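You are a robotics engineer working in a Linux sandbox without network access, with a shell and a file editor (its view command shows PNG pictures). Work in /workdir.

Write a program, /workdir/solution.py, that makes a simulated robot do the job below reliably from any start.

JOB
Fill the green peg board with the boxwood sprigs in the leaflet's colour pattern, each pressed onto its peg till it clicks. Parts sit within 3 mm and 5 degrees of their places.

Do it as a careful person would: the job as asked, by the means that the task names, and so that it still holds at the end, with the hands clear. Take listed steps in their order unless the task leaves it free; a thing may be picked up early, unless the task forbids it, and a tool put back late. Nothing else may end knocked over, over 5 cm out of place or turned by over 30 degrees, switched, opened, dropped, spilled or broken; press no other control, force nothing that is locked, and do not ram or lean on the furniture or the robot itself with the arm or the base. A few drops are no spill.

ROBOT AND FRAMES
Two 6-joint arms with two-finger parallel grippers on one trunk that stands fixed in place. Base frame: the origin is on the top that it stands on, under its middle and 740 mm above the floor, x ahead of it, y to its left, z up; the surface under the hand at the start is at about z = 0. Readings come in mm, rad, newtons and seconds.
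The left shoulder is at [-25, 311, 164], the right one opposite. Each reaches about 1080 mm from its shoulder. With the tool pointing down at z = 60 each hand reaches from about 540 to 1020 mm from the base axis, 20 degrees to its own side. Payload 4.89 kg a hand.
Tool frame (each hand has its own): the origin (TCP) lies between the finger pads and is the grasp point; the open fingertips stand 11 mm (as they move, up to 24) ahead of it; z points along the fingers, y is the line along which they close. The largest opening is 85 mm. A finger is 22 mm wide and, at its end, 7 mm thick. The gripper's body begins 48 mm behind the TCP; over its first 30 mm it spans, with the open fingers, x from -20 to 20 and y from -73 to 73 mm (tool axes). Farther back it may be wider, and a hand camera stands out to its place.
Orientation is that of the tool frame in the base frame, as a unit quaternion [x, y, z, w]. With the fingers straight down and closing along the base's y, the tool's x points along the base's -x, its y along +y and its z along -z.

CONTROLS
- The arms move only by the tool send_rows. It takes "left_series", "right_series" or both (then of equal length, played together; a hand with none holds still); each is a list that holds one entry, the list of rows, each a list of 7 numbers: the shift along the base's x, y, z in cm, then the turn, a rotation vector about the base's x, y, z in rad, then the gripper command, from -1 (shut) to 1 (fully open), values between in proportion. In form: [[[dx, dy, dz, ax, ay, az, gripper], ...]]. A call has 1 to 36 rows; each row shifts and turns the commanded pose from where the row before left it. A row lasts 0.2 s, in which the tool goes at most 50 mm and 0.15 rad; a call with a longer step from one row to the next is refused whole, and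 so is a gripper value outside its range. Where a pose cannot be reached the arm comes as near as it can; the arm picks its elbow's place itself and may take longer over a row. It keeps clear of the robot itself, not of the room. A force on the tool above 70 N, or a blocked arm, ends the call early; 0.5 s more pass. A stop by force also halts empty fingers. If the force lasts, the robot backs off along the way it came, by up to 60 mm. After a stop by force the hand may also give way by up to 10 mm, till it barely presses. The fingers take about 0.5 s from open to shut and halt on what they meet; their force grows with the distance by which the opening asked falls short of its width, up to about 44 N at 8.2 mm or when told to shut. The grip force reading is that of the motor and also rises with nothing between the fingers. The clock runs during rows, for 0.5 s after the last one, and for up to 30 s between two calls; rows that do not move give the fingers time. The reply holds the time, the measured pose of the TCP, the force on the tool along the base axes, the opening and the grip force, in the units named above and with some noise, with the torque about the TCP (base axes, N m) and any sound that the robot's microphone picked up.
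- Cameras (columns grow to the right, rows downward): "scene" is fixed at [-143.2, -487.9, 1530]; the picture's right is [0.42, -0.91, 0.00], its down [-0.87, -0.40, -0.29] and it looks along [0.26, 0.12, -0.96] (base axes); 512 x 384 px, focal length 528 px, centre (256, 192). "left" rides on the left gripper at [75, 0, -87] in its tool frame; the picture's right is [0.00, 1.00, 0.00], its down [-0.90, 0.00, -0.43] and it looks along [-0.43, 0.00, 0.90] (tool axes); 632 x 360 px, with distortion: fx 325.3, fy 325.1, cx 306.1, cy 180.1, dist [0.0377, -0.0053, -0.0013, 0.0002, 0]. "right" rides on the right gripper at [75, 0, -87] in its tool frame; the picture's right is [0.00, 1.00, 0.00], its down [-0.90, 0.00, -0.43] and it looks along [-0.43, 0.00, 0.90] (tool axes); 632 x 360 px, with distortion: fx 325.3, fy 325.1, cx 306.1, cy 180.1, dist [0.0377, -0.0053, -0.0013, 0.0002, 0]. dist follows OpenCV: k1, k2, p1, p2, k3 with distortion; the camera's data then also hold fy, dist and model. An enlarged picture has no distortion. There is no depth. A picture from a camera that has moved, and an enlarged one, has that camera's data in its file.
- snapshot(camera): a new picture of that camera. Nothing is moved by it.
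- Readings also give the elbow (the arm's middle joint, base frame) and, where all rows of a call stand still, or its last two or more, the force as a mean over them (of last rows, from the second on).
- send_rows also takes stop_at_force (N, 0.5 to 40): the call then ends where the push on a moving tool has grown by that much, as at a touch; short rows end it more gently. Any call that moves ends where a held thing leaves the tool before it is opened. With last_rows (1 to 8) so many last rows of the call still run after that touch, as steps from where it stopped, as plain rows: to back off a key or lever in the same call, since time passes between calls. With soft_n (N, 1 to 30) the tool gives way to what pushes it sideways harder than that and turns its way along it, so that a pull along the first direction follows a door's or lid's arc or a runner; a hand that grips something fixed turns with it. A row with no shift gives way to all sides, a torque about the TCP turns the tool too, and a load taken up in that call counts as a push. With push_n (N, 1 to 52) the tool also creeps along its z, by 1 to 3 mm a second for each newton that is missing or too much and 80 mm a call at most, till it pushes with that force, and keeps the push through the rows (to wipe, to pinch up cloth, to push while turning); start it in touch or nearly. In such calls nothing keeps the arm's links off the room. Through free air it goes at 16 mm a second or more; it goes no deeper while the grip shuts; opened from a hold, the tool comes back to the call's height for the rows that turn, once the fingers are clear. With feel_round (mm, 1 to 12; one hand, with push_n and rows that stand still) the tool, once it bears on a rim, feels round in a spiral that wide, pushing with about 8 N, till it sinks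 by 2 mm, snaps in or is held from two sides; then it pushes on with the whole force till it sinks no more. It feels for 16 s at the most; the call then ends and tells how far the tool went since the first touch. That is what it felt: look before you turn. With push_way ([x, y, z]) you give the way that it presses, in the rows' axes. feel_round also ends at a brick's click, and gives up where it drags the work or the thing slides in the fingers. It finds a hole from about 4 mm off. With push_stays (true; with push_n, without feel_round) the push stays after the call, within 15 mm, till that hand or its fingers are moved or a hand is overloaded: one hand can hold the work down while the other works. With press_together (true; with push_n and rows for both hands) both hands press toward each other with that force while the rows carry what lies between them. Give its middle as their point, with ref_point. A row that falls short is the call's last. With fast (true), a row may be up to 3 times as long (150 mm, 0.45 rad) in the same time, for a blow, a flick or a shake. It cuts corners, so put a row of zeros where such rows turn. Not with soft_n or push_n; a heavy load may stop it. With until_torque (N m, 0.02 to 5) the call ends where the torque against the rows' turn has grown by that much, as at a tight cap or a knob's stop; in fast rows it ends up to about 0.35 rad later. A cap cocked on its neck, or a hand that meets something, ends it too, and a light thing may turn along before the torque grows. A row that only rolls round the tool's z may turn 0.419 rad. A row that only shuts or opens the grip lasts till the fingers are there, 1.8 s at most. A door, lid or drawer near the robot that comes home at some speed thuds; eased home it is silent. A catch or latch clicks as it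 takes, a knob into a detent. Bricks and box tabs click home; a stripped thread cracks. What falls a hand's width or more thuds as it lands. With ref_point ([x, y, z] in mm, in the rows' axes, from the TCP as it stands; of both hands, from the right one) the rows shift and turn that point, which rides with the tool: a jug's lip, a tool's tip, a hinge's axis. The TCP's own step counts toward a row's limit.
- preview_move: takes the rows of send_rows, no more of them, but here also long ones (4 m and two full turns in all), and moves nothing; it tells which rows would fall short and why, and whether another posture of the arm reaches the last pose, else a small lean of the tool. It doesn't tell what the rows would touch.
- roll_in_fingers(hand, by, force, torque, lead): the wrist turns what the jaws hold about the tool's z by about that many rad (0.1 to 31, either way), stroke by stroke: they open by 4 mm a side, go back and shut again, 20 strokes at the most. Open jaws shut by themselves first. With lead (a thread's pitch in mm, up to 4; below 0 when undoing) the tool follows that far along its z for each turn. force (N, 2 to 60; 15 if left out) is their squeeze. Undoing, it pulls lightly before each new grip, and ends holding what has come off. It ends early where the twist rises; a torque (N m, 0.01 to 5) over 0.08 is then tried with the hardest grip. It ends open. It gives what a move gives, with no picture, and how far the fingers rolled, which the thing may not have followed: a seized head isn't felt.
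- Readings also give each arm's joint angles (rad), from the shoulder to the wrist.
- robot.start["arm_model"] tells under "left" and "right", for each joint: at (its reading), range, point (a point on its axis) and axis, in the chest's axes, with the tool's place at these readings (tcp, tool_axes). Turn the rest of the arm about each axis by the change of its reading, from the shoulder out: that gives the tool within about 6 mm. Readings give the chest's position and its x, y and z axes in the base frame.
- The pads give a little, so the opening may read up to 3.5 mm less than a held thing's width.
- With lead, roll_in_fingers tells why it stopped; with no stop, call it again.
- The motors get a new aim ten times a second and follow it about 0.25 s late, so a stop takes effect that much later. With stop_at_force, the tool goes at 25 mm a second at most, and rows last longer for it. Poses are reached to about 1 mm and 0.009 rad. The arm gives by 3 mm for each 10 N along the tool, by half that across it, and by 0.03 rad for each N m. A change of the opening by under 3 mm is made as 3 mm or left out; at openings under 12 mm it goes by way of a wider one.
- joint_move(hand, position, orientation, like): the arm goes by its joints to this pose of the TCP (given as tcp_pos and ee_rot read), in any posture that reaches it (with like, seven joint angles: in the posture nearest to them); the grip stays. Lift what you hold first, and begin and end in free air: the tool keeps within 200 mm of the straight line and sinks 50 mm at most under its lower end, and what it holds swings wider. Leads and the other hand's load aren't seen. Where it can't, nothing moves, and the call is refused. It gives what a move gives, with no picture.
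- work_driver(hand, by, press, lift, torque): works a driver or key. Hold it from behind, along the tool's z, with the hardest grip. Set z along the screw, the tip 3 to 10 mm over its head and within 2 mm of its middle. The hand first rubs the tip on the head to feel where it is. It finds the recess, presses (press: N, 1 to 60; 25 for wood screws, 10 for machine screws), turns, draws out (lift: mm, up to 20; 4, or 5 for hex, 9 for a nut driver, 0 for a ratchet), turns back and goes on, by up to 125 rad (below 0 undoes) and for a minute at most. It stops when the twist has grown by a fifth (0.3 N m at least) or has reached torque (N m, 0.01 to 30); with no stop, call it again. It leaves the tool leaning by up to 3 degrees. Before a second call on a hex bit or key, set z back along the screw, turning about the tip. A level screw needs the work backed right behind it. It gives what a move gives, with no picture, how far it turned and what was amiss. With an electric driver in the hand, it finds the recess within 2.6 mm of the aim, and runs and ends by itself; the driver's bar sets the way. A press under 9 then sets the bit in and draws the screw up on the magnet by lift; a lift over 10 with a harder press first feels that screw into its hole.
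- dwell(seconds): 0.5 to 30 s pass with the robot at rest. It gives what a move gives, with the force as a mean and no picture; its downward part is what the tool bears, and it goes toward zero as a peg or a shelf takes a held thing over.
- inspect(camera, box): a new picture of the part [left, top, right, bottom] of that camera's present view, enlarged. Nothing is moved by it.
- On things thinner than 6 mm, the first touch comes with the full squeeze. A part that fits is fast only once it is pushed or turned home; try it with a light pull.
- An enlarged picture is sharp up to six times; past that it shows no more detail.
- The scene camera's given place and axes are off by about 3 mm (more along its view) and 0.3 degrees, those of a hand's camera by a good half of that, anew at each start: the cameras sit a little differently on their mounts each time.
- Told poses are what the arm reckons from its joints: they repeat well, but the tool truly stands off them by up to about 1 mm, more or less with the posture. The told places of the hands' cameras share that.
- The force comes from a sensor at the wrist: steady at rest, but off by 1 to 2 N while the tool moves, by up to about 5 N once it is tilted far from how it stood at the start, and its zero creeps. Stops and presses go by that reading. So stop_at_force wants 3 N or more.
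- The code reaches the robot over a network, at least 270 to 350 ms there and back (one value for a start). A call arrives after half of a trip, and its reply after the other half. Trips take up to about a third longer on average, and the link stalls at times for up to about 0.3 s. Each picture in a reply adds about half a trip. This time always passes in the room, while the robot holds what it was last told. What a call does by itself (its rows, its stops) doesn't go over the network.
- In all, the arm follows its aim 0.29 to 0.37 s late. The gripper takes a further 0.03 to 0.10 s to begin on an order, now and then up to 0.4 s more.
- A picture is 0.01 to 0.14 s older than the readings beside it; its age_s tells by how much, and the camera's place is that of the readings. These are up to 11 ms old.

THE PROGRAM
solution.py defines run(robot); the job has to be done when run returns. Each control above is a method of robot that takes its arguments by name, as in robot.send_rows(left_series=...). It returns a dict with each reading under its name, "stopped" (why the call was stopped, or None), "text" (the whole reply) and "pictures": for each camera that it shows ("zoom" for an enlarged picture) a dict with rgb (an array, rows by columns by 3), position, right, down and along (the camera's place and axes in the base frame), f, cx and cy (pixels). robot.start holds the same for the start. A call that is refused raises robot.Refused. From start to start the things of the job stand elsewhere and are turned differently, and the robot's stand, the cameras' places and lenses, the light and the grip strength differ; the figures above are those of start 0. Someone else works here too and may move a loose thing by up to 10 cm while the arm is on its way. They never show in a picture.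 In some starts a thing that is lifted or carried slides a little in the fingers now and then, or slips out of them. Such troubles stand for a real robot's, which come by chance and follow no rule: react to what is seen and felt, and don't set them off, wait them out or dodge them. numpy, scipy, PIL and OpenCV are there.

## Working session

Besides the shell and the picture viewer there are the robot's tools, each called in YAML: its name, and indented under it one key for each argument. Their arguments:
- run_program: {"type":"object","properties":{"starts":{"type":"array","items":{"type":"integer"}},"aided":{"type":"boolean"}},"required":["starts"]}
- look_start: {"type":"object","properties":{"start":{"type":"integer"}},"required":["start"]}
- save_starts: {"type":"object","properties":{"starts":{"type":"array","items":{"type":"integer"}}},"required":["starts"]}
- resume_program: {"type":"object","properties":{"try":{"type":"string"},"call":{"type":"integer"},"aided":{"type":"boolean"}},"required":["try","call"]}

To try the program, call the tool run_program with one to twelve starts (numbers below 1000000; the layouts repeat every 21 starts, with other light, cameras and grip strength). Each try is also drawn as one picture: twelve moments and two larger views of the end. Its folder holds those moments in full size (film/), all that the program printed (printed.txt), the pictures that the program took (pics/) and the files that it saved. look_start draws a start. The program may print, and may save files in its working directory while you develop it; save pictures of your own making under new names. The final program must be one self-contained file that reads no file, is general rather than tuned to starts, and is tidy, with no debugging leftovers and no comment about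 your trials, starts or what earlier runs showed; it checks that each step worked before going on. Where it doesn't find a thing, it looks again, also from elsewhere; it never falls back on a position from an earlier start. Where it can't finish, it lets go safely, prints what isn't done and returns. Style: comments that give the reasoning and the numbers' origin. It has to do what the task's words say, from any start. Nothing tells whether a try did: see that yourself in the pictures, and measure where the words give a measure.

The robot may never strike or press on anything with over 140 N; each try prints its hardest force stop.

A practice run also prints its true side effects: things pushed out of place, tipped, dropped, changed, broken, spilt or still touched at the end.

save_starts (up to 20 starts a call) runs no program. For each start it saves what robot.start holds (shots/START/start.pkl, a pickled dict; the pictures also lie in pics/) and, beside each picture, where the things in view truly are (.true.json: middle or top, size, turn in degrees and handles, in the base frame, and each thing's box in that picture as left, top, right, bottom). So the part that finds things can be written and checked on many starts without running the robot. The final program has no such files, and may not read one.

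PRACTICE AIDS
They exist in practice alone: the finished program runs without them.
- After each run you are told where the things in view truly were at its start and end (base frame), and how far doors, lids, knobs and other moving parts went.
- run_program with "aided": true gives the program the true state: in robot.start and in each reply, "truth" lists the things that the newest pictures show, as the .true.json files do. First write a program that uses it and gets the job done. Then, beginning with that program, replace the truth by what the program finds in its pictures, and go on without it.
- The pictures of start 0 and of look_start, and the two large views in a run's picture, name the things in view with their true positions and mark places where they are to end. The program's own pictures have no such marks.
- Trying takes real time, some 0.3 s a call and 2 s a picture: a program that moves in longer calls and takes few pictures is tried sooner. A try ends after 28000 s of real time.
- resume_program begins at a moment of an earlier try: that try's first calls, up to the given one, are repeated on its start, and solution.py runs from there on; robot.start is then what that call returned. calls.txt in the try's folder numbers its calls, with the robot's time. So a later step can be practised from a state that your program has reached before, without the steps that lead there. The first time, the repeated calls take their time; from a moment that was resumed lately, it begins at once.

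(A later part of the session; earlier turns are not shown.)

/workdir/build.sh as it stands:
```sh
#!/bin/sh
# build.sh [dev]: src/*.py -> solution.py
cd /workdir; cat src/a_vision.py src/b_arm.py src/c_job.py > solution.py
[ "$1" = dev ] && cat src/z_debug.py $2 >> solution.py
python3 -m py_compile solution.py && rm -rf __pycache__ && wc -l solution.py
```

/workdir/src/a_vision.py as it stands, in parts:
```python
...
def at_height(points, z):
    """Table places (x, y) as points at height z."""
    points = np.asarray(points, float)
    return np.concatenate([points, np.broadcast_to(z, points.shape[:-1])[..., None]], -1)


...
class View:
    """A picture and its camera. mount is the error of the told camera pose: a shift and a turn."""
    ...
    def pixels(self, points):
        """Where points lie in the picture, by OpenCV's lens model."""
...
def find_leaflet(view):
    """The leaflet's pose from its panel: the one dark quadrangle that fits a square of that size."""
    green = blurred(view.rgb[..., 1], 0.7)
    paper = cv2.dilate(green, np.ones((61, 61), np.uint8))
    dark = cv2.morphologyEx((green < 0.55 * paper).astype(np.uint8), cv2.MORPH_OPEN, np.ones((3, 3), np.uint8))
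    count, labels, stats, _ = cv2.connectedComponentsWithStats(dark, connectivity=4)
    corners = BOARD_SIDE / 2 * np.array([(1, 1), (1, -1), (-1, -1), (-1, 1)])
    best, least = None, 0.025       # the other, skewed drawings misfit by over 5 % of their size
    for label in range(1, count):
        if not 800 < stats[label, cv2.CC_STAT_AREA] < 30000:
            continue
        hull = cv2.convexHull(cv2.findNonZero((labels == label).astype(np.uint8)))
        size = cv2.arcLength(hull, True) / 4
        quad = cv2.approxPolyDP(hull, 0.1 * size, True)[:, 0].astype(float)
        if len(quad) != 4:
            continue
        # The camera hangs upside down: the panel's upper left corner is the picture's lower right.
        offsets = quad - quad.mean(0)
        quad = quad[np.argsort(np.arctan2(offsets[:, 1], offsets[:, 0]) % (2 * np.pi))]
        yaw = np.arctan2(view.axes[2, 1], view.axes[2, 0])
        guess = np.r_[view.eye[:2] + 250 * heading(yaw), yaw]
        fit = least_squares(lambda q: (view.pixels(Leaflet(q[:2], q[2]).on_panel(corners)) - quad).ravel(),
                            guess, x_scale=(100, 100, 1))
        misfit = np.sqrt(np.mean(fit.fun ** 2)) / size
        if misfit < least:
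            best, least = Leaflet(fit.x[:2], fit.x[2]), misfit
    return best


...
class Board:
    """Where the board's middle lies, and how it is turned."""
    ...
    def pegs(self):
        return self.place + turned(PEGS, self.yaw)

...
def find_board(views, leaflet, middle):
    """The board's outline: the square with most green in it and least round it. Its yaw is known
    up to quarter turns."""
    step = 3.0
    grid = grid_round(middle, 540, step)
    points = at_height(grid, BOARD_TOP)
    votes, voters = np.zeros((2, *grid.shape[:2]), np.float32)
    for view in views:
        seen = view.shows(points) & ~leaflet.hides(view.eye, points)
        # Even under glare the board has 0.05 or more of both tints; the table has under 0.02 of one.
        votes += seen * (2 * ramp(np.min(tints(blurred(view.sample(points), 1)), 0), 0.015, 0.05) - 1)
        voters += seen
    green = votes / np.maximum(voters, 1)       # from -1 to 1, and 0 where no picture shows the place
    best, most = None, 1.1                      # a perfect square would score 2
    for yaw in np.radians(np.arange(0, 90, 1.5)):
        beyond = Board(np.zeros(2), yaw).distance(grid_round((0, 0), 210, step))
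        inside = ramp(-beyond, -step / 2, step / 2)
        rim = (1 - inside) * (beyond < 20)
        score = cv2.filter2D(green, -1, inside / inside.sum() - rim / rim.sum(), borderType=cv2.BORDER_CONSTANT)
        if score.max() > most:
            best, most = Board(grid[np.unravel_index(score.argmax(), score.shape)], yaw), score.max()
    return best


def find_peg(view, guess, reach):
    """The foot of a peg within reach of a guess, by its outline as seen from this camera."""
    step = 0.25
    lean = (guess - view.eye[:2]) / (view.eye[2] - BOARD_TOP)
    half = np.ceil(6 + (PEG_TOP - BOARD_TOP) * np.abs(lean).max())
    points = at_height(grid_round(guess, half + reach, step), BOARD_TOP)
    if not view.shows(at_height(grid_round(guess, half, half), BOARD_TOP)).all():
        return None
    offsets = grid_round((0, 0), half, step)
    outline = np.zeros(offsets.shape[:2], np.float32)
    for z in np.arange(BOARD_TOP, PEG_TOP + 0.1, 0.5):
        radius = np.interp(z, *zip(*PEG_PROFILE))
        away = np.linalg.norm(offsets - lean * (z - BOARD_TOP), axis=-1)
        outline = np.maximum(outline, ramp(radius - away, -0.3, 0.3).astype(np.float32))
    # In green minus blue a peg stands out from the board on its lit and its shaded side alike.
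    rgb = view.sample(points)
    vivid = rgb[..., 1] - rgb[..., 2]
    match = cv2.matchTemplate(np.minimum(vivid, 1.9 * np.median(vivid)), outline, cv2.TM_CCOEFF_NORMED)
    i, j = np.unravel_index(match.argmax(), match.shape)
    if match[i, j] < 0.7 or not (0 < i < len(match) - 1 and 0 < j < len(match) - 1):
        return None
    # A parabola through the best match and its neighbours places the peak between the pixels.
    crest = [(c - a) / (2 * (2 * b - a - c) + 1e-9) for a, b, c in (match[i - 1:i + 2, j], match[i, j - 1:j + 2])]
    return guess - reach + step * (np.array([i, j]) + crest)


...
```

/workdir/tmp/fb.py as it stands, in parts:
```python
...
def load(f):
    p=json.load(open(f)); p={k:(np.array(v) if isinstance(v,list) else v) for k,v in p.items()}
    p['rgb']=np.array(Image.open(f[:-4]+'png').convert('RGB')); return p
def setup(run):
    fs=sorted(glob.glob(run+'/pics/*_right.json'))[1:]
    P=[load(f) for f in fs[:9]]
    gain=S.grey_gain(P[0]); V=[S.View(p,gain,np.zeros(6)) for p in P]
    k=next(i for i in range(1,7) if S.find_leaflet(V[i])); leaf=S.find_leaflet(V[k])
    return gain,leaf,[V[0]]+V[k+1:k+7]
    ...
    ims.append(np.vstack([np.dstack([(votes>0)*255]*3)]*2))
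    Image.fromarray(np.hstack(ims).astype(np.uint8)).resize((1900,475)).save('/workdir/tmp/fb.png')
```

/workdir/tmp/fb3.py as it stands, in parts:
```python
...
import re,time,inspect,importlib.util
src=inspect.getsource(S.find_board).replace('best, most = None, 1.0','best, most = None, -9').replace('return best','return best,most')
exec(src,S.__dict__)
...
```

run_program:
  starts: [103,111,112,113,114,115,116,117,118,119,120,121]

```text
start 103: the program ran to its end; ended at 1091 s after 634 calls; force stops 0; side effects: none; picture: runs/039_start103/film.png
truly, at the start (base frame, mm): boxwood sprig middle [505.0, -531.0, 23.0], turned -174.0 degrees; boxwood sprig middle [434.0, -694.0, 23.0], turned 112.0 degrees; boxwood sprig middle [457.0, -9.0, 23.0], turned 166.0 degrees; boxwood sprig middle [128.0, -558.0, 23.0], turned -109.0 degrees; boxwood sprig middle [335.0, -664.0, 23.0], turned -148.0 degrees; boxwood sprig middle [362.0, -4.0, 23.0], turned 166.0 degrees; boxwood sprig middle [422.0, -521.0, 23.0], turned -55.0 degrees; boxwood sprig middle [424.0, -610.0, 23.0], turned -52.0 degrees; boxwood sprig middle [348.0, -755.0, 23.0], turned 155.0 degrees; boxwood sprig middle [625.0, -543.0, 23.0], turned 37.0 degrees; boxwood sprig middle [585.0, -663.0, 23.0], turned 7.0 degrees; boxwood sprig middle [237.0, -557.0, 23.0], turned -161.0 degrees; boxwood sprig middle [327.0, -140.0, 23.0], turned -80.0 degrees; boxwood sprig middle [521.0, -742.0, 23.0], turned -28.0 degrees; boxwood sprig middle [144.0, -651.0, 23.0], turned -65.0 degrees; boxwood sprig middle [135.0, -260.0, 23.0], turned -137.0 degrees
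truly, at the end (base frame, mm): boxwood sprig middle [326.0, -427.0, 39.0], turned -175.0 degrees; boxwood sprig middle [419.0, -256.0, 39.0], turned 176.0 degrees; boxwood sprig middle [420.0, -313.0, 39.0], turned 135.0 degrees; boxwood sprig middle [232.0, -370.0, 39.0], turned -30.0 degrees; boxwood sprig middle [373.0, -398.0, 39.0], turned -102.0 degrees; boxwood sprig middle [373.0, -341.0, 39.0], turned 128.0 degrees; boxwood sprig middle [372.0, -284.0, 39.0], turned -15.0 degrees; boxwood sprig middle [325.0, -256.0, 39.0], turned 91.0 degrees; boxwood sprig middle [326.0, -370.0, 39.0], turned -147.0 degrees; boxwood sprig middle [278.0, -285.0, 39.0], turned 40.0 degrees; boxwood sprig middle [232.0, -313.0, 39.0], turned 110.0 degrees; boxwood sprig middle [279.0, -399.0, 39.0], turned -124.0 degrees; boxwood sprig middle [279.0, -342.0, 39.0], turned -118.0 degrees; boxwood sprig middle [326.0, -313.0, 39.0], turned 30.0 degrees; boxwood sprig middle [420.0, -427.0, 39.0], turned 6.0 degrees; boxwood sprig middle [232.0, -427.0, 39.0], turned 155.0 degrees

start 111: the program ran to its end; ended at 854 s after 460 calls; force stops 0; side effects: none; picture: runs/039_start111/film.png
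truly, at the start (base frame, mm): boxwood sprig middle [469.0, -628.0, 23.0], turned 43.0 degrees; boxwood sprig middle [429.0, -789.0, 23.0], turned 161.0 degrees; boxwood sprig middle [452.0, -239.0, 23.0], turned -124.0 degrees; boxwood sprig middle [344.0, -630.0, 23.0], turned 23.0 degrees; boxwood sprig middle [257.0, -710.0, 23.0], turned -110.0 degrees; boxwood sprig middle [363.0, -262.0, 23.0], turned 118.0 degrees; boxwood sprig middle [591.0, -720.0, 23.0], turned -31.0 degrees; boxwood sprig middle [481.0, -708.0, 23.0], turned -79.0 degrees; boxwood sprig middle [47.0, -758.0, 23.0], turned 117.0 degrees; boxwood sprig middle [613.0, -803.0, 23.0], turned 91.0 degrees; boxwood sprig middle [377.0, -714.0, 23.0], turned 173.0 degrees; boxwood sprig middle [255.0, -821.0, 23.0], turned -43.0 degrees; boxwood sprig middle [127.0, -15.0, 23.0], turned -135.0 degrees; boxwood sprig middle [237.0, -619.0, 23.0], turned 155.0 degrees; boxwood sprig middle [356.0, -95.0, 23.0], turned 16.0 degrees; boxwood sprig middle [281.0, -30.0, 23.0], turned -173.0 degrees
truly, at the end (base frame, mm): boxwood sprig middle [414.0, -424.0, 39.0], turned 66.0 degrees; boxwood sprig middle [320.0, -367.0, 39.0], turned -140.0 degrees; boxwood sprig middle [226.0, -481.0, 39.0], turned -172.0 degrees; boxwood sprig middle [414.0, -538.0, 39.0], turned 46.0 degrees; boxwood sprig middle [320.0, -481.0, 39.0], turned -72.0 degrees; boxwood sprig middle [273.0, -452.0, 39.0], turned 84.0 degrees; boxwood sprig middle [367.0, -509.0, 39.0], turned -23.0 degrees; boxwood sprig middle [226.0, -538.0, 39.0], turned -79.0 degrees; boxwood sprig middle [320.0, -424.0, 39.0], turned -151.0 degrees; boxwood sprig middle [367.0, -395.0, 39.0], turned 125.0 degrees; boxwood sprig middle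 [226.0, -424.0, 39.0], turned -145.0 degrees; boxwood sprig middle [273.0, -509.0, 39.0], turned -2.0 degrees; boxwood sprig middle [367.0, -452.0, 39.0], turned 139.0 degrees; boxwood sprig middle [273.0, -395.0, 39.0], turned -126.0 degrees; boxwood sprig middle [226.0, -367.0, 39.0], turned -134.0 degrees; boxwood sprig middle [414.0, -367.0, 39.0], turned -17.0 degrees

start 112: the program ran to its end; ended at 984 s after 572 calls; force stops 0; side effects: none; picture: runs/039_start112/film.png
truly, at the start (base frame, mm): boxwood sprig middle [504.0, -430.0, 23.0], turned -177.0 degrees; boxwood sprig middle [425.0, -591.0, 23.0], turned 162.0 degrees; boxwood sprig middle [122.0, 202.0, 23.0], turned -126.0 degrees; boxwood sprig middle [344.0, -430.0, 23.0], turned 23.0 degrees; boxwood sprig middle [434.0, -424.0, 23.0], turned -4.0 degrees; boxwood sprig middle [310.0, -15.0, 23.0], turned -152.0 degrees; boxwood sprig middle [456.0, -510.0, 23.0], turned -167.0 degrees; boxwood sprig middle [638.0, -440.0, 23.0], turned -5.0 degrees; boxwood sprig middle [344.0, -593.0, 23.0], turned -30.0 degrees; boxwood sprig middle [658.0, -548.0, 23.0], turned -35.0 degrees; boxwood sprig middle [244.0, -550.0, 23.0], turned 132.0 degrees; boxwood sprig middle [590.0, 127.0, 23.0], turned 138.0 degrees; boxwood sprig middle [561.0, -563.0, 23.0], turned 129.0 degrees; boxwood sprig middle [153.0, 20.0, 23.0], turned 20.0 degrees; boxwood sprig middle [421.0, 57.0, 23.0], turned 12.0 degrees; boxwood sprig middle [405.0, -57.0, 23.0], turned 171.0 degrees
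truly, at the end (base frame, mm): boxwood sprig middle [239.0, -154.0, 39.0], turned -116.0 degrees; boxwood sprig middle [332.0, -325.0, 39.0], turned -151.0 degrees; boxwood sprig middle [333.0, -154.0, 39.0], turned -162.0 degrees; boxwood sprig middle [427.0, -211.0, 39.0], turned 58.0 degrees; boxwood sprig middle [379.0, -296.0, 39.0], turned 13.0 degrees; boxwood sprig middle [380.0, -239.0, 39.0], turned -176.0 degrees; boxwood sprig middle [286.0, -182.0, 39.0], turned -106.0 degrees; boxwood sprig middle [238.0, -268.0, 39.0], turned -4.0 degrees; boxwood sprig middle [380.0, -182.0, 39.0], turned 39.0 degrees; boxwood sprig middle [285.0, -296.0, 39.0], turned 2.0 degrees; boxwood sprig middle [239.0, -211.0, 39.0], turned -139.0 degrees; boxwood sprig middle [332.0, -268.0, 39.0], turned -105.0 degrees; boxwood sprig middle [286.0, -239.0, 39.0], turned 130.0 degrees; boxwood sprig middle [333.0, -211.0, 39.0], turned -176.0 degrees; boxwood sprig middle [238.0, -325.0, 39.0], turned -160.0 degrees; boxwood sprig middle [426.0, -325.0, 39.0], turned -47.0 degrees

start 113: the program ran to its end; ended at 835 s after 460 calls; force stops 0; side effects: none; picture: runs/039_start113/film.png
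truly, at the start (base frame, mm): boxwood sprig middle [562.0, -588.0, 23.0], turned 137.0 degrees; boxwood sprig middle [435.0, -779.0, 23.0], turned -63.0 degrees; boxwood sprig middle [380.0, -63.0, 23.0], turned 23.0 degrees; boxwood sprig middle [339.0, -629.0, 23.0], turned 24.0 degrees; boxwood sprig middle [172.0, -687.0, 23.0], turned -90.0 degrees; boxwood sprig middle [352.0, -220.0, 23.0], turned -152.0 degrees; boxwood sprig middle [426.0, -635.0, 23.0], turned -41.0 degrees; boxwood sprig middle [176.0, -609.0, 23.0], turned -1.0 degrees; boxwood sprig middle [267.0, -761.0, 23.0], turned -9.0 degrees; boxwood sprig middle [561.0, -685.0, 23.0], turned 54.0 degrees; boxwood sprig middle [346.0, -720.0, 23.0], turned 152.0 degrees; boxwood sprig middle [259.0, -842.0, 23.0], turned 124.0 degrees; boxwood sprig middle [229.0, -255.0, 23.0], turned -27.0 degrees; boxwood sprig middle [544.0, -835.0, 23.0], turned -3.0 degrees; boxwood sprig middle [61.0, -754.0, 23.0], turned -166.0 degrees; boxwood sprig middle [452.0, -237.0, 23.0], turned -79.0 degrees
truly, at the end (base frame, mm): boxwood sprig middle [415.0, -536.0, 39.0], turned 137.0 degrees; boxwood sprig middle [415.0, -479.0, 39.0], turned -32.0 degrees; boxwood sprig middle [320.0, -365.0, 39.0], turned -13.0 degrees; boxwood sprig middle [414.0, -365.0, 39.0], turned 75.0 degrees; boxwood sprig middle [320.0, -422.0, 39.0], turned -26.0 degrees; boxwood sprig middle [368.0, -451.0, 39.0], turned 168.0 degrees; boxwood sprig middle [273.0, -394.0, 39.0], turned 0.0 degrees; boxwood sprig middle [226.0, -422.0, 39.0], turned 57.0 degrees; boxwood sprig middle [368.0, -508.0, 39.0], turned 31.0 degrees; boxwood sprig middle [321.0, -479.0, 39.0], turned 70.0 degrees; boxwood sprig middle [321.0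, -536.0, 39.0], turned 175.0 degrees; boxwood sprig middle [274.0, -508.0, 39.0], turned 168.0 degrees; boxwood sprig middle [274.0, -451.0, 39.0], turned -79.0 degrees; boxwood sprig middle [367.0, -394.0, 39.0], turned 45.0 degrees; boxwood sprig middle [227.0, -479.0, 39.0], turned -99.0 degrees; boxwood sprig middle [414.0, -422.0, 39.0], turned -98.0 degrees

start 114: the program ran to its end; ended at 916 s after 498 calls; force stops 0; side effects: none; picture: runs/039_start114/film.png
truly, at the start (base frame, mm): boxwood sprig middle [410.0, -633.0, 23.0], turned -150.0 degrees; boxwood sprig middle [667.0, -682.0, 23.0], turned 104.0 degrees; boxwood sprig middle [279.0, -98.0, 23.0], turned 152.0 degrees; boxwood sprig middle [259.0, -658.0, 23.0], turned -179.0 degrees; boxwood sprig middle [401.0, -817.0, 23.0], turned -163.0 degrees; boxwood sprig middle [385.0, 6.0, 23.0], turned -43.0 degrees; boxwood sprig middle [594.0, -693.0, 23.0], turned 175.0 degrees; boxwood sprig middle [110.0, -578.0, 23.0], turned -112.0 degrees; boxwood sprig middle [523.0, -704.0, 23.0], turned -172.0 degrees; boxwood sprig middle [164.0, -719.0, 23.0], turned -3.0 degrees; boxwood sprig middle [414.0, -718.0, 23.0], turned 156.0 degrees; boxwood sprig middle [308.0, -820.0, 23.0], turned 133.0 degrees; boxwood sprig middle [75.0, -174.0, 23.0], turned 41.0 degrees; boxwood sprig middle [539.0, -817.0, 23.0], turned -159.0 degrees; boxwood sprig middle [58.0, -738.0, 23.0], turned 55.0 degrees; boxwood sprig middle [192.0, -266.0, 23.0], turned 30.0 degrees
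truly, at the end (base frame, mm): boxwood sprig middle [414.0, -424.0, 39.0], turned -117.0 degrees; boxwood sprig middle [226.0, -425.0, 39.0], turned -171.0 degrees; boxwood sprig middle [414.0, -367.0, 39.0], turned 109.0 degrees; boxwood sprig middle [320.0, -539.0, 39.0], turned -158.0 degrees; boxwood sprig middle [367.0, -510.0, 39.0], turned -132.0 degrees; boxwood sprig middle [367.0, -453.0, 39.0], turned -103.0 degrees; boxwood sprig middle [320.0, -482.0, 39.0], turned -164.0 degrees; boxwood sprig middle [226.0, -482.0, 39.0], turned -64.0 degrees; boxwood sprig middle [320.0, -425.0, 39.0], turned -134.0 degrees; boxwood sprig middle [367.0, -396.0, 39.0], turned 69.0 degrees; boxwood sprig middle [226.0, -539.0, 39.0], turned 154.0 degrees; boxwood sprig middle [273.0, -510.0, 39.0], turned 168.0 degrees; boxwood sprig middle [273.0, -453.0, 39.0], turned -51.0 degrees; boxwood sprig middle [273.0, -396.0, 39.0], turned -108.0 degrees; boxwood sprig middle [414.0, -481.0, 39.0], turned 141.0 degrees; boxwood sprig middle [226.0, -368.0, 39.0], turned -8.0 degrees

start 115: the program ran to its end; ended at 866 s after 472 calls; force stops 0; side effects: none; picture: runs/039_start115/film.png
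truly, at the start (base frame, mm): boxwood sprig middle [665.0, -674.0, 23.0], turned -101.0 degrees; boxwood sprig middle [454.0, -779.0, 23.0], turned -172.0 degrees; boxwood sprig middle [390.0, -111.0, 23.0], turned 78.0 degrees; boxwood sprig middle [199.0, -722.0, 23.0], turned 11.0 degrees; boxwood sprig middle [251.0, 78.0, 23.0], turned -124.0 degrees; boxwood sprig middle [453.0, -694.0, 23.0], turned 143.0 degrees; boxwood sprig middle [360.0, -688.0, 23.0], turned -6.0 degrees; boxwood sprig middle [305.0, -799.0, 23.0], turned 163.0 degrees; boxwood sprig middle [574.0, -703.0, 23.0], turned -77.0 degrees; boxwood sprig middle [158.0, -640.0, 23.0], turned 1.0 degrees; boxwood sprig middle [340.0, -609.0, 23.0], turned 85.0 degrees; boxwood sprig middle [331.0, 44.0, 23.0], turned -89.0 degrees; boxwood sprig middle [526.0, -814.0, 23.0], turned 0.0 degrees; boxwood sprig middle [237.0, -638.0, 23.0], turned 97.0 degrees; boxwood sprig middle [354.0, -240.0, 23.0], turned -11.0 degrees; boxwood sprig middle [460.0, -264.0, 23.0], turned 41.0 degrees
truly, at the end (base frame, mm): boxwood sprig middle [224.0, -469.0, 39.0], turned -125.0 degrees; boxwood sprig middle [318.0, -526.0, 39.0], turned -157.0 degrees; boxwood sprig middle [412.0, -412.0, 39.0], turned 30.0 degrees; boxwood sprig middle [224.0, -412.0, 39.0], turned 59.0 degrees; boxwood sprig middle [318.0, -469.0, 39.0], turned 70.0 degrees; boxwood sprig middle [365.0, -441.0, 39.0], turned 167.0 degrees; boxwood sprig middle [271.0, -383.0, 39.0], turned -179.0 degrees; boxwood sprig middle [224.0, -355.0, 39.0], turned 56.0 degrees; boxwood sprig middle [318.0, -412.0, 39.0], turned -134.0 degrees; boxwood sprig middle [365.0, -498.0, 39.0], turned -58.0 degrees; boxwood sprig middle [224.0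, -526.0, 39.0], turned 31.0 degrees; boxwood sprig middle [365.0, -384.0, 39.0], turned 124.0 degrees; boxwood sprig middle [271.0, -440.0, 39.0], turned -158.0 degrees; boxwood sprig middle [271.0, -497.0, 39.0], turned 27.0 degrees; boxwood sprig middle [412.0, -526.0, 39.0], turned 136.0 degrees; boxwood sprig middle [412.0, -469.0, 39.0], turned -52.0 degrees

start 116: the program ran to its end; ended at 969 s after 525 calls; force stops 0; side effects: none; picture: runs/039_start116/film.png
truly, at the start (base frame, mm): boxwood sprig middle [634.0, -639.0, 23.0], turned -107.0 degrees; boxwood sprig middle [428.0, -827.0, 23.0], turned 135.0 degrees; boxwood sprig middle [263.0, -157.0, 23.0], turned 2.0 degrees; boxwood sprig middle [344.0, -641.0, 23.0], turned 22.0 degrees; boxwood sprig middle [260.0, -704.0, 23.0], turned -108.0 degrees; boxwood sprig middle [242.0, -244.0, 23.0], turned 5.0 degrees; boxwood sprig middle [442.0, -627.0, 23.0], turned -63.0 degrees; boxwood sprig middle [387.0, -741.0, 23.0], turned -72.0 degrees; boxwood sprig middle [599.0, -782.0, 23.0], turned -161.0 degrees; boxwood sprig middle [525.0, -665.0, 23.0], turned 78.0 degrees; boxwood sprig middle [95.0, -756.0, 23.0], turned 101.0 degrees; boxwood sprig middle [101.0, -670.0, 23.0], turned 100.0 degrees; boxwood sprig middle [438.0, -61.0, 23.0], turned 73.0 degrees; boxwood sprig middle [244.0, -781.0, 23.0], turned 94.0 degrees; boxwood sprig middle [92.0, -557.0, 23.0], turned 133.0 degrees; boxwood sprig middle [347.0, 15.0, 23.0], turned 41.0 degrees
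truly, at the end (base frame, mm): boxwood sprig middle [215.0, -420.0, 39.0], turned -100.0 degrees; boxwood sprig middle [308.0, -362.0, 39.0], turned -161.0 degrees; boxwood sprig middle [402.0, -362.0, 39.0], turned -42.0 degrees; boxwood sprig middle [403.0, -476.0, 39.0], turned 49.0 degrees; boxwood sprig middle [356.0, -391.0, 39.0], turned -48.0 degrees; boxwood sprig middle [356.0, -448.0, 39.0], turned -44.0 degrees; boxwood sprig middle [262.0, -391.0, 39.0], turned -18.0 degrees; boxwood sprig middle [214.0, -363.0, 39.0], turned -7.0 degrees; boxwood sprig middle [356.0, -505.0, 39.0], turned -142.0 degrees; boxwood sprig middle [262.0, -505.0, 39.0], turned 85.0 degrees; boxwood sprig middle [215.0, -534.0, 39.0], turned 151.0 degrees; boxwood sprig middle [309.0, -476.0, 39.0], turned 169.0 degrees; boxwood sprig middle [262.0, -448.0, 39.0], turned 22.0 degrees; boxwood sprig middle [309.0, -419.0, 39.0], turned 157.0 degrees; boxwood sprig middle [215.0, -477.0, 39.0], turned -170.0 degrees; boxwood sprig middle [403.0, -533.0, 39.0], turned -33.0 degrees

start 117: the program ran to its end; ended at 871 s after 509 calls; force stops 0; side effects: none; picture: runs/039_start117/film.png
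truly, at the start (base frame, mm): boxwood sprig middle [537.0, -644.0, 23.0], turned 122.0 degrees; boxwood sprig middle [426.0, -806.0, 23.0], turned -8.0 degrees; boxwood sprig middle [340.0, -627.0, 23.0], turned 18.0 degrees; boxwood sprig middle [338.0, -817.0, 23.0], turned 119.0 degrees; boxwood sprig middle [319.0, 22.0, 23.0], turned 77.0 degrees; boxwood sprig middle [441.0, -626.0, 23.0], turned -57.0 degrees; boxwood sprig middle [404.0, -726.0, 23.0], turned -59.0 degrees; boxwood sprig middle [130.0, -733.0, 23.0], turned 6.0 degrees; boxwood sprig middle [665.0, -816.0, 23.0], turned -104.0 degrees; boxwood sprig middle [321.0, -735.0, 23.0], turned -73.0 degrees; boxwood sprig middle [234.0, -782.0, 23.0], turned -166.0 degrees; boxwood sprig middle [227.0, 34.0, 23.0], turned 111.0 degrees; boxwood sprig middle [509.0, -837.0, 23.0], turned 108.0 degrees; boxwood sprig middle [107.0, -558.0, 23.0], turned 164.0 degrees; boxwood sprig middle [592.0, -7.0, 23.0], turned 18.0 degrees; boxwood sprig middle [401.0, -189.0, 23.0], turned 42.0 degrees
truly, at the end (base frame, mm): boxwood sprig middle [219.0, -474.0, 39.0], turned 133.0 degrees; boxwood sprig middle [407.0, -530.0, 39.0], turned 23.0 degrees; boxwood sprig middle [219.0, -531.0, 39.0], turned -8.0 degrees; boxwood sprig middle [407.0, -416.0, 39.0], turned 55.0 degrees; boxwood sprig middle [313.0, -417.0, 39.0], turned 173.0 degrees; boxwood sprig middle [266.0, -445.0, 39.0], turned 13.0 degrees; boxwood sprig middle [360.0, -388.0, 39.0], turned -19.0 degrees; boxwood sprig middle [407.0, -473.0, 39.0], turned -26.0 degrees; boxwood sprig middle [266.0, -502.0, 39.0], turned 61.0 degrees; boxwood sprig middle [266.0, -388.0, 39.0], turned -60.0 degrees; boxwood sprig middle [313.0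, -531.0, 39.0], turned -49.0 degrees; boxwood sprig middle [313.0, -474.0, 39.0], turned -109.0 degrees; boxwood sprig middle [360.0, -445.0, 39.0], turned 41.0 degrees; boxwood sprig middle [360.0, -502.0, 39.0], turned 140.0 degrees; boxwood sprig middle [219.0, -417.0, 39.0], turned -124.0 degrees; boxwood sprig middle [313.0, -360.0, 39.0], turned -10.0 degrees

start 118: the program ran to its end; ended at 930 s after 516 calls; force stops 0; side effects: none; picture: runs/039_start118/film.png
truly, at the start (base frame, mm): boxwood sprig middle [417.0, -624.0, 23.0], turned -173.0 degrees; boxwood sprig middle [441.0, -792.0, 23.0], turned -9.0 degrees; boxwood sprig middle [109.0, -677.0, 23.0], turned -121.0 degrees; boxwood sprig middle [186.0, -643.0, 23.0], turned -96.0 degrees; boxwood sprig middle [475.0, 15.0, 23.0], turned -168.0 degrees; boxwood sprig middle [545.0, -711.0, 23.0], turned 90.0 degrees; boxwood sprig middle [80.0, -765.0, 23.0], turned 36.0 degrees; boxwood sprig middle [364.0, -826.0, 23.0], turned -25.0 degrees; boxwood sprig middle [457.0, -714.0, 23.0], turned -56.0 degrees; boxwood sprig middle [360.0, -714.0, 23.0], turned 141.0 degrees; boxwood sprig middle [235.0, -727.0, 23.0], turned -122.0 degrees; boxwood sprig middle [348.0, -78.0, 23.0], turned 82.0 degrees; boxwood sprig middle [655.0, -692.0, 23.0], turned -58.0 degrees; boxwood sprig middle [270.0, -625.0, 23.0], turned 102.0 degrees; boxwood sprig middle [262.0, -160.0, 23.0], turned -9.0 degrees; boxwood sprig middle [407.0, -250.0, 23.0], turned -72.0 degrees
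truly, at the end (base frame, mm): boxwood sprig middle [410.0, -415.0, 39.0], turned -142.0 degrees; boxwood sprig middle [409.0, -472.0, 39.0], turned 27.0 degrees; boxwood sprig middle [409.0, -529.0, 39.0], turned 2.0 degrees; boxwood sprig middle [222.0, -356.0, 39.0], turned -22.0 degrees; boxwood sprig middle [363.0, -386.0, 39.0], turned -31.0 degrees; boxwood sprig middle [269.0, -442.0, 39.0], turned 138.0 degrees; boxwood sprig middle [362.0, -500.0, 39.0], turned 103.0 degrees; boxwood sprig middle [316.0, -357.0, 39.0], turned 131.0 degrees; boxwood sprig middle [268.0, -499.0, 39.0], turned 7.0 degrees; boxwood sprig middle [315.0, -471.0, 39.0], turned -38.0 degrees; boxwood sprig middle [221.0, -527.0, 39.0], turned 156.0 degrees; boxwood sprig middle [316.0, -414.0, 39.0], turned -62.0 degrees; boxwood sprig middle [363.0, -443.0, 39.0], turned 22.0 degrees; boxwood sprig middle [269.0, -385.0, 39.0], turned -18.0 degrees; boxwood sprig middle [315.0, -528.0, 39.0], turned 124.0 degrees; boxwood sprig middle [410.0, -358.0, 39.0], turned -52.0 degrees

start 119: the program ran to its end; ended at 848 s after 476 calls; force stops 0; side effects: none; picture: runs/039_start119/film.png
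truly, at the start (base frame, mm): boxwood sprig middle [317.0, -825.0, 23.0], turned -71.0 degrees; boxwood sprig middle [499.0, -769.0, 23.0], turned 102.0 degrees; boxwood sprig middle [432.0, 6.0, 23.0], turned -39.0 degrees; boxwood sprig middle [381.0, -630.0, 23.0], turned 22.0 degrees; boxwood sprig middle [265.0, -741.0, 23.0], turned -121.0 degrees; boxwood sprig middle [274.0, -58.0, 23.0], turned 41.0 degrees; boxwood sprig middle [501.0, -631.0, 23.0], turned 134.0 degrees; boxwood sprig middle [598.0, -689.0, 23.0], turned 114.0 degrees; boxwood sprig middle [373.0, -707.0, 23.0], turned 88.0 degrees; boxwood sprig middle [415.0, -789.0, 23.0], turned -98.0 degrees; boxwood sprig middle [176.0, -810.0, 23.0], turned 90.0 degrees; boxwood sprig middle [133.0, -693.0, 23.0], turned -134.0 degrees; boxwood sprig middle [397.0, -256.0, 23.0], turned -37.0 degrees; boxwood sprig middle [610.0, -784.0, 23.0], turned -116.0 degrees; boxwood sprig middle [156.0, -233.0, 23.0], turned -31.0 degrees; boxwood sprig middle [314.0, -135.0, 23.0], turned 176.0 degrees
truly, at the end (base frame, mm): boxwood sprig middle [421.0, -420.0, 39.0], turned -14.0 degrees; boxwood sprig middle [327.0, -364.0, 39.0], turned 153.0 degrees; boxwood sprig middle [421.0, -363.0, 39.0], turned -79.0 degrees; boxwood sprig middle [233.0, -364.0, 39.0], turned 73.0 degrees; boxwood sprig middle [280.0, -392.0, 39.0], turned -55.0 degrees; boxwood sprig middle [374.0, -449.0, 39.0], turned -24.0 degrees; boxwood sprig middle [280.0, -506.0, 39.0], turned 136.0 degrees; boxwood sprig middle [233.0, -535.0, 39.0], turned 138.0 degrees; boxwood sprig middle [374.0, -506.0, 39.0], turned 120.0 degrees; boxwood sprig middle [327.0, -421.0, 39.0], turned -52.0 degrees; boxwood sprig middle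 [421.0, -477.0, 39.0], turned 147.0 degrees; boxwood sprig middle [327.0, -478.0, 39.0], turned -74.0 degrees; boxwood sprig middle [280.0, -449.0, 39.0], turned -69.0 degrees; boxwood sprig middle [374.0, -392.0, 39.0], turned -75.0 degrees; boxwood sprig middle [233.0, -478.0, 39.0], turned 171.0 degrees; boxwood sprig middle [233.0, -421.0, 39.0], turned -96.0 degrees

start 120: the program ran to its end; ended at 825 s after 457 calls; force stops 0; side effects: none; picture: runs/039_start120/film.png
truly, at the start (base frame, mm): boxwood sprig middle [432.0, -629.0, 23.0], turned -78.0 degrees; boxwood sprig middle [614.0, -701.0, 23.0], turned 107.0 degrees; boxwood sprig middle [404.0, -12.0, 23.0], turned 180.0 degrees; boxwood sprig middle [344.0, -630.0, 23.0], turned 23.0 degrees; boxwood sprig middle [264.0, -693.0, 23.0], turned -106.0 degrees; boxwood sprig middle [210.0, -201.0, 23.0], turned 24.0 degrees; boxwood sprig middle [263.0, -612.0, 23.0], turned -90.0 degrees; boxwood sprig middle [424.0, -710.0, 23.0], turned -52.0 degrees; boxwood sprig middle [367.0, -802.0, 23.0], turned 86.0 degrees; boxwood sprig middle [517.0, -730.0, 23.0], turned 49.0 degrees; boxwood sprig middle [344.0, -710.0, 23.0], turned 144.0 degrees; boxwood sprig middle [139.0, -834.0, 23.0], turned -129.0 degrees; boxwood sprig middle [351.0, -241.0, 23.0], turned -84.0 degrees; boxwood sprig middle [565.0, -812.0, 23.0], turned -102.0 degrees; boxwood sprig middle [100.0, -690.0, 23.0], turned 157.0 degrees; boxwood sprig middle [131.0, 91.0, 23.0], turned 59.0 degrees
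truly, at the end (base frame, mm): boxwood sprig middle [411.0, -421.0, 39.0], turned -43.0 degrees; boxwood sprig middle [223.0, -421.0, 39.0], turned 165.0 degrees; boxwood sprig middle [411.0, -478.0, 39.0], turned 122.0 degrees; boxwood sprig middle [411.0, -535.0, 39.0], turned 46.0 degrees; boxwood sprig middle [270.0, -506.0, 39.0], turned -74.0 degrees; boxwood sprig middle [364.0, -449.0, 39.0], turned -32.0 degrees; boxwood sprig middle [364.0, -392.0, 39.0], turned -23.0 degrees; boxwood sprig middle [317.0, -535.0, 39.0], turned -37.0 degrees; boxwood sprig middle [317.0, -478.0, 39.0], turned 124.0 degrees; boxwood sprig middle [317.0, -421.0, 39.0], turned 83.0 degrees; boxwood sprig middle [223.0, -364.0, 39.0], turned -151.0 degrees; boxwood sprig middle [270.0, -392.0, 39.0], turned -41.0 degrees; boxwood sprig middle [270.0, -449.0, 39.0], turned -122.0 degrees; boxwood sprig middle [364.0, -506.0, 39.0], turned -77.0 degrees; boxwood sprig middle [223.0, -535.0, 39.0], turned -152.0 degrees; boxwood sprig middle [411.0, -364.0, 39.0], turned -17.0 degrees

start 121: the program ran to its end; ended at 877 s after 477 calls; force stops 0; side effects: none; picture: runs/039_start121/film.png
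truly, at the start (base frame, mm): boxwood sprig middle [504.0, -630.0, 23.0], turned -177.0 degrees; boxwood sprig middle [505.0, -799.0, 23.0], turned -175.0 degrees; boxwood sprig middle [418.0, -187.0, 23.0], turned 44.0 degrees; boxwood sprig middle [597.0, -801.0, 23.0], turned 152.0 degrees; boxwood sprig middle [148.0, -289.0, 23.0], turned -6.0 degrees; boxwood sprig middle [427.0, -821.0, 23.0], turned 123.0 degrees; boxwood sprig middle [433.0, -621.0, 23.0], turned -101.0 degrees; boxwood sprig middle [264.0, -752.0, 23.0], turned -24.0 degrees; boxwood sprig middle [637.0, -673.0, 23.0], turned -33.0 degrees; boxwood sprig middle [374.0, -714.0, 23.0], turned 168.0 degrees; boxwood sprig middle [168.0, -755.0, 23.0], turned 63.0 degrees; boxwood sprig middle [114.0, -57.0, 23.0], turned 125.0 degrees; boxwood sprig middle [484.0, -713.0, 23.0], turned -150.0 degrees; boxwood sprig middle [354.0, -629.0, 23.0], turned 65.0 degrees; boxwood sprig middle [219.0, -172.0, 23.0], turned -39.0 degrees; boxwood sprig middle [453.0, -51.0, 23.0], turned -78.0 degrees
truly, at the end (base frame, mm): boxwood sprig middle [413.0, -412.0, 39.0], turned -151.0 degrees; boxwood sprig middle [414.0, -355.0, 39.0], turned -124.0 degrees; boxwood sprig middle [225.0, -468.0, 39.0], turned -7.0 degrees; boxwood sprig middle [225.0, -411.0, 39.0], turned -4.0 degrees; boxwood sprig middle [272.0, -383.0, 39.0], turned -160.0 degrees; boxwood sprig middle [272.0, -440.0, 39.0], turned -69.0 degrees; boxwood sprig middle [366.0, -498.0, 39.0], turned 157.0 degrees; boxwood sprig middle [319.0, -526.0, 39.0], turned -95.0 degrees; boxwood sprig middle [319.0, -469.0, 39.0], turned 16.0 degrees; boxwood sprig middle [366.0, -384.0, 39.0], turned -1.0 degrees; boxwood sprig middle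 [226.0, -354.0, 39.0], turned -131.0 degrees; boxwood sprig middle [319.0, -412.0, 39.0], turned 137.0 degrees; boxwood sprig middle [366.0, -441.0, 39.0], turned 42.0 degrees; boxwood sprig middle [272.0, -497.0, 39.0], turned -136.0 degrees; boxwood sprig middle [225.0, -525.0, 39.0], turned 67.0 degrees; boxwood sprig middle [413.0, -469.0, 39.0], turned -106.0 degrees
```

```bash
cd /workdir; python3 tmp/sum.py -q runs/039_* | grep -v -E "CHECK_BOARD$|REAL" | sed 's/Board(.*mount/mount/' | cut -c1-400
```

```text
== runs/039_start103
 mount [-1.74 -1.21 0.75] [-0.35 0.18 0.14] ggggywygyygywygggg n=18 
fill 12: Lwhite[ 326. -141.] Tfail STAND_UP S[[280.4 -83.8 23. ] tilt 0 az 0] Lwhite[279. -83.] T lean0.00 dev [-0.06 0.08] probes1(-0.4,0.2) snap@5.8
fill 7: Lgreen[ 424. -610.] T lean0.00 STOP#381: the held thing left the tool; dev< sight_peg None GATHER S[[ 355.5 -315.54 61. ] tilt 124 az -30] STAND_UP S[[ 354.3 -313.94 64. ] tilt 48 az 60] STOP#415: the force on the tool changed liftTrue PUT S[[ 356.24 -164.61 24. ] tilt 48 az 105] liftTrue PUT S[[ 359.07 -156.22 23. ] tilt 0 az 0] Lgreen[ 362.07 -156.22] T lean0.00 dev [ 0.08 -1.22] probes1
== runs/039_start111
 mount [ 0.88 -4.25 0.56] [-0.34 0.15 0.07] ggggywygyygywygggg n=18 
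== runs/039_start112
 mount [-1.45 0.22 -2.26] [ 0.04 -0.02 0.03] ggggywygyygywygggg n=18 
fill 13: Lyellow[ 661. -547.] Tfail STAND_UP S[[ 694.6 -501.4 23. ] tilt 0 az 0] Lyellow[ 696. -500.] T PUT Lyellow[ 636.93 -519.34] T lean0.00 dev [ 0.04 -0.24] probes1(-0.0,0.3) snap@8.1
fill 7: Lgreen[124. 202.] T lean0.00 FIND_BOARD_AGAIN dev [ 0.14 -0.14] probes1(-0.1,-0.3) snap@20.9
== runs/039_start113
 mount [-1.22 -2.96 2.02] [-0.2 0.16 0.12] ggggywygyygywygggg n=18 
== runs/039_start114
 mount [ 0.04 -0.4 4.16] [-0.16 0.1 0.03] ggggywygyygywygggg n=18 
== runs/039_start115
 mount [ 0.69 -0.21 -3.73] [-0.16 0.03 -0.02] ggggywygyygywygggg n=18 
== runs/039_start116
 mount [-0.14 -0.83 -2.61] [-0.17 0.12 0.08] ggggywygyygywygggg n=18 
fill 6: Lyellow[ 441. -626.] Tfail STAND_UP S[[ 426.2 -692. 23. ] tilt 0 az 0] Lyellow[ 599. -782.] T lean0.00 dev [-0.06 -0.06] probes1(0.1,-0.2) snap@9.4
== runs/039_start117
 mount [ 0.66 -0.94 1.72] [-0.35 -0.04 -0.03] ggggywygyygywygggg n=18 
fill 13: Lyellow[ 129. -733.] T lean0.00 STOP#183: the held thing left the tool; dev< sight_peg None GATHER S[[ 175.81 -674.74 23. ] tilt 0 az 0] STAND_UP S[[ 173.81 -673.14 23. ] tilt 0 az 0] Lyellow[ 173.81 -674.14] T lean0.00 dev [-1.83 -0.12] probes1(-0.5,0.2) snap@7.0
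== runs/039_start118
 mount [-0.3 -0.67 -0.69] [-0.12 0.25 0.08] ggggywygyygywygggg n=18 
fill 1: Lgreen[ 406. -250.] Tfail STAND_UP S[[ 346. -195.6 23. ] tilt 0 az 0] Lgreen[ 416. -624.] T lean0.00 dev [-0.22 -0.29] probes1(-0.2,0.4) snap@14.6
== runs/039_start119
 mount [-0.04 -0.81 -3.81] [-0.13 0.13 0.06] ggggywygyygywygggg n=18 
fill 5: Lwhite[273. -60.] T lean0.00 dev [-0.23 -0.07] probes4(-1.8,1.2) snap@7.3
== runs/039_start120
 mount [-0.66 -3.03 -0.24] [0.03 0.01 0.01] ggggywygyygywygggg n=18 
== runs/039_start121
 mount [ 0.78 -2.48 1.49] [ 0.04 0.04 -0.03] ggggywygyygywygggg n=18 
```

```bash
cd /workdir; grep -n -B16 -A14 "> find_board_again" runs/039_start112/printed.txt | cut -c1-190; grep -c preview runs/039_*/printed.txt; grep -h "preview" runs/039_*/printed.txt runs/038_*/printed.txt | sed 's/.*(row [0-9]*: //; s/;.*//' | sort | uniq -c | sort -rn
```

```text
516-         #353 t=612.2 n=15 [124.4, 210.6, 141.0] F [0.2, -0.7, 0.3] T [0.11, 0.0, -0.02] w 85.2  
517-         #354 snapshot
518-      < look_closely True green[124. 202.] s=0.77 f=0
519-      > take green[124. 202.] s=0.77 f=0 [[124.   202.    75.     0.07   0.  ], [124.   202.    22.     0.07   0.  ]] [[124.   202.     0.     0.07   0.  ], [124.   202.     0.     1.64 
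520-         #356 t=617.1 n=15 [124.5, 202.1, 78.0] F [-0.4, -0.7, 0.3] T [0.09, -0.07, 0.01] w 48.5  
521-         #357 t=619.2 n=6 [124.0, 201.7, 56.7] F [-0.3, -0.5, 0.4] T [0.06, -0.06, 0.0] w 48.5  
522-         #358 t=620.8 n=2 [124.1, 201.8, 57.2] F [-0.1, -0.5, 1.6] T [0.08, -0.02, 0.0] w 17.2  
523-         #359 t=622.4 n=2 [124.1, 201.8, 57.2] F [-0.4, -0.4, 0.0] T [0.05, -0.07, 0.0] w 38.1  
524-         #360 t=626.1 n=14 [124.1, 201.9, 57.1] F [-0.2, 0.0, 0.8] T [0.01, -0.03, 0.0] w 38.1  
525-         #361 t=628.0 n=2 [124.1, 201.6, 57.3] F [-0.3, -0.4, 1.3] T [0.06, -0.06, -0.01] w 16.3  
526-      < take True [-0.31 -0.    0.8 ] pose [124.   202.     0.     1.64   0.  ]
527-   < fetch True 
528-   > plant 7 0.00
529-      > sight_peg 7 0.00
530-         #363 t=633.1 n=19 [352.2, -123.4, 141.6] F [-0.2, -0.1, 0.3] T [0.01, -0.05, -0.02] w 16.3  
531-         #364 snapshot
532:         > find_board_again
533-            #366 t=637.1 n=11 [323.4, -243.5, 401.4] F [-0.4, -0.1, 0.0] T [0.01, -0.07, -0.01] w 16.3  
534-            #367 snapshot
535-            #369 t=639.8 n=4 [393.8, -243.1, 401.7] F [-0.9, -0.4, 0.2] T [0.05, -0.13, -0.02] w 16.3  
536-            #370 snapshot
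537-            #372 t=643.5 n=7 [264.5, -185.2, 401.3] F [0.0, -0.1, 0.0] T [0.01, -0.02, -0.01] w 16.3  
538-            #373 snapshot
539-            #375 t=646.6 n=7 [322.7, -332.0, 401.2] F [-0.6, -0.1, 0.2] T [0.0, -0.1, -0.01] w 16.3  
540-            #376 snapshot
541-            #378 t=649.6 n=6 [413.6, -242.3, 401.9] F [-0.6, -0.3, 0.1] T [0.03, -0.12, -0.01] w 16.3  
542-            #379 snapshot
543-            > fit_board Board(place=array([ 330.74, -239.25]), yaw=np.float64(-0.0042350127124825875)) [View, View, View] 10
544-            < fit_board Board(place=array([ 331.39, -239.86]), yaw=np.float64(-0.004992525709996538)) 
545-         < find_board_again None 
546-         #381 t=654.4 n=12 [353.4, -123.3, 141.8] F [-0.2, -0.4, 0.3] T [0.06, -0.05, -0.01] w 16.3  
runs/039_start103/printed.txt:2
runs/039_start111/printed.txt:2
runs/039_start112/printed.txt:2
runs/039_start113/printed.txt:2
runs/039_start114/printed.txt:2
runs/039_start115/printed.txt:2
runs/039_start116/printed.txt:2
runs/039_start117/printed.txt:2
runs/039_start118/printed.txt:5
runs/039_start119/printed.txt:2
runs/039_start120/printed.txt:2
runs/039_start121/printed.txt:2
     49 the arm would meet the robot's body
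```

View /workdir/runs/039_start103/film.png

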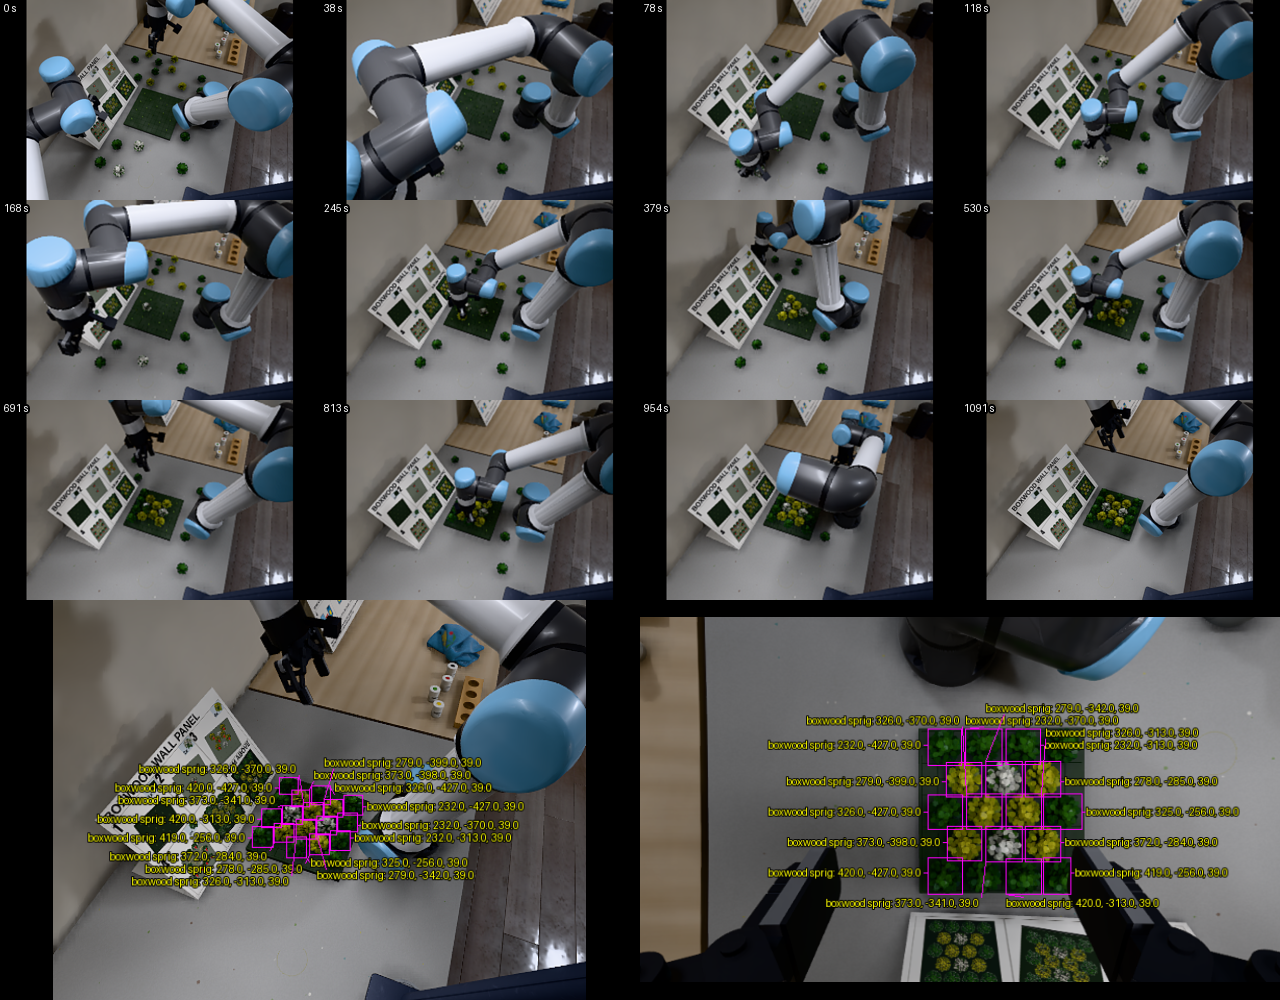

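```bash
cd /workdir; ./build.sh; ls runs/039_start112/pics | grep png | awk -F_ '$1>360 && $1<386' | tr '\n' ' '; cat > tmp/fb4.py <<'E'
from fb import *
import inspect
src=inspect.getsource(S.find_board).replace('best, most = None, 1.1','best, most = None, -9').replace('return best','return best,most'); exec(src,S.__dict__)
src=inspect.getsource(S.find_peg).replace('def find_peg','def fp2').replace("    if match[i, j] < 0.7 or","    return match[i,j],i,j\n    if match[i, j] < 0.7 or"); exec(src,S.__dict__)
run='runs/039_start112'; gain,leaf,_=setup(run)
fs=[f for f in sorted(glob.glob(run+'/pics/*_right.json')) if 360<int(f.split('/')[-1][:3])<386]
V=[S.View(load(f),gain,np.zeros(6),holding=True) for f in fs]
b=S.Board(np.array([331.39,-239.86]),-0.005)
print(S.fp2(V[0],b.pegs()[7],8),S.fp2(V[-1],b.pegs()[7],8),V[0].pixels(S.at_height(b.pegs()[7],16)))
print(S.find_board(V[1:3],leaf,b.place),S.find_board(V[3:6],leaf,b.place))
Image.fromarray(np.clip(np.vstack([np.hstack([V[0].rgb,V[-1].rgb]),np.hstack([V[1].rgb,V[2].rgb])])*1.4,0,255).astype(np.uint8)).save('tmp/fb.png')
E
PYTHONDONTWRITEBYTECODE=1 python3 tmp/fb4.py
```

```text
1395 solution.py
366_right.png 378_right.png None None [488.60956227  24.87135737]
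(Board(place=array([472.39, 180.14]), yaw=np.float64(0.44505895925855404)), np.float32(0.28315642)) (Board(place=array([-208.61, -779.86]), yaw=np.float64(0.0)), np.float32(0.0))Traceback (most recent call last):
  File "/workdir/tmp/fb4.py", line 11, in <module>
    Image.fromarray(np.clip(np.vstack([np.hstack([V[0].rgb,V[-1].rgb]),np.hstack([V[1].rgb,V[2].rgb])])*1.4,0,255).astype(np.uint8)).save('tmp/fb.png')
                                                                                           ~^^^
IndexError: list index out of range
```

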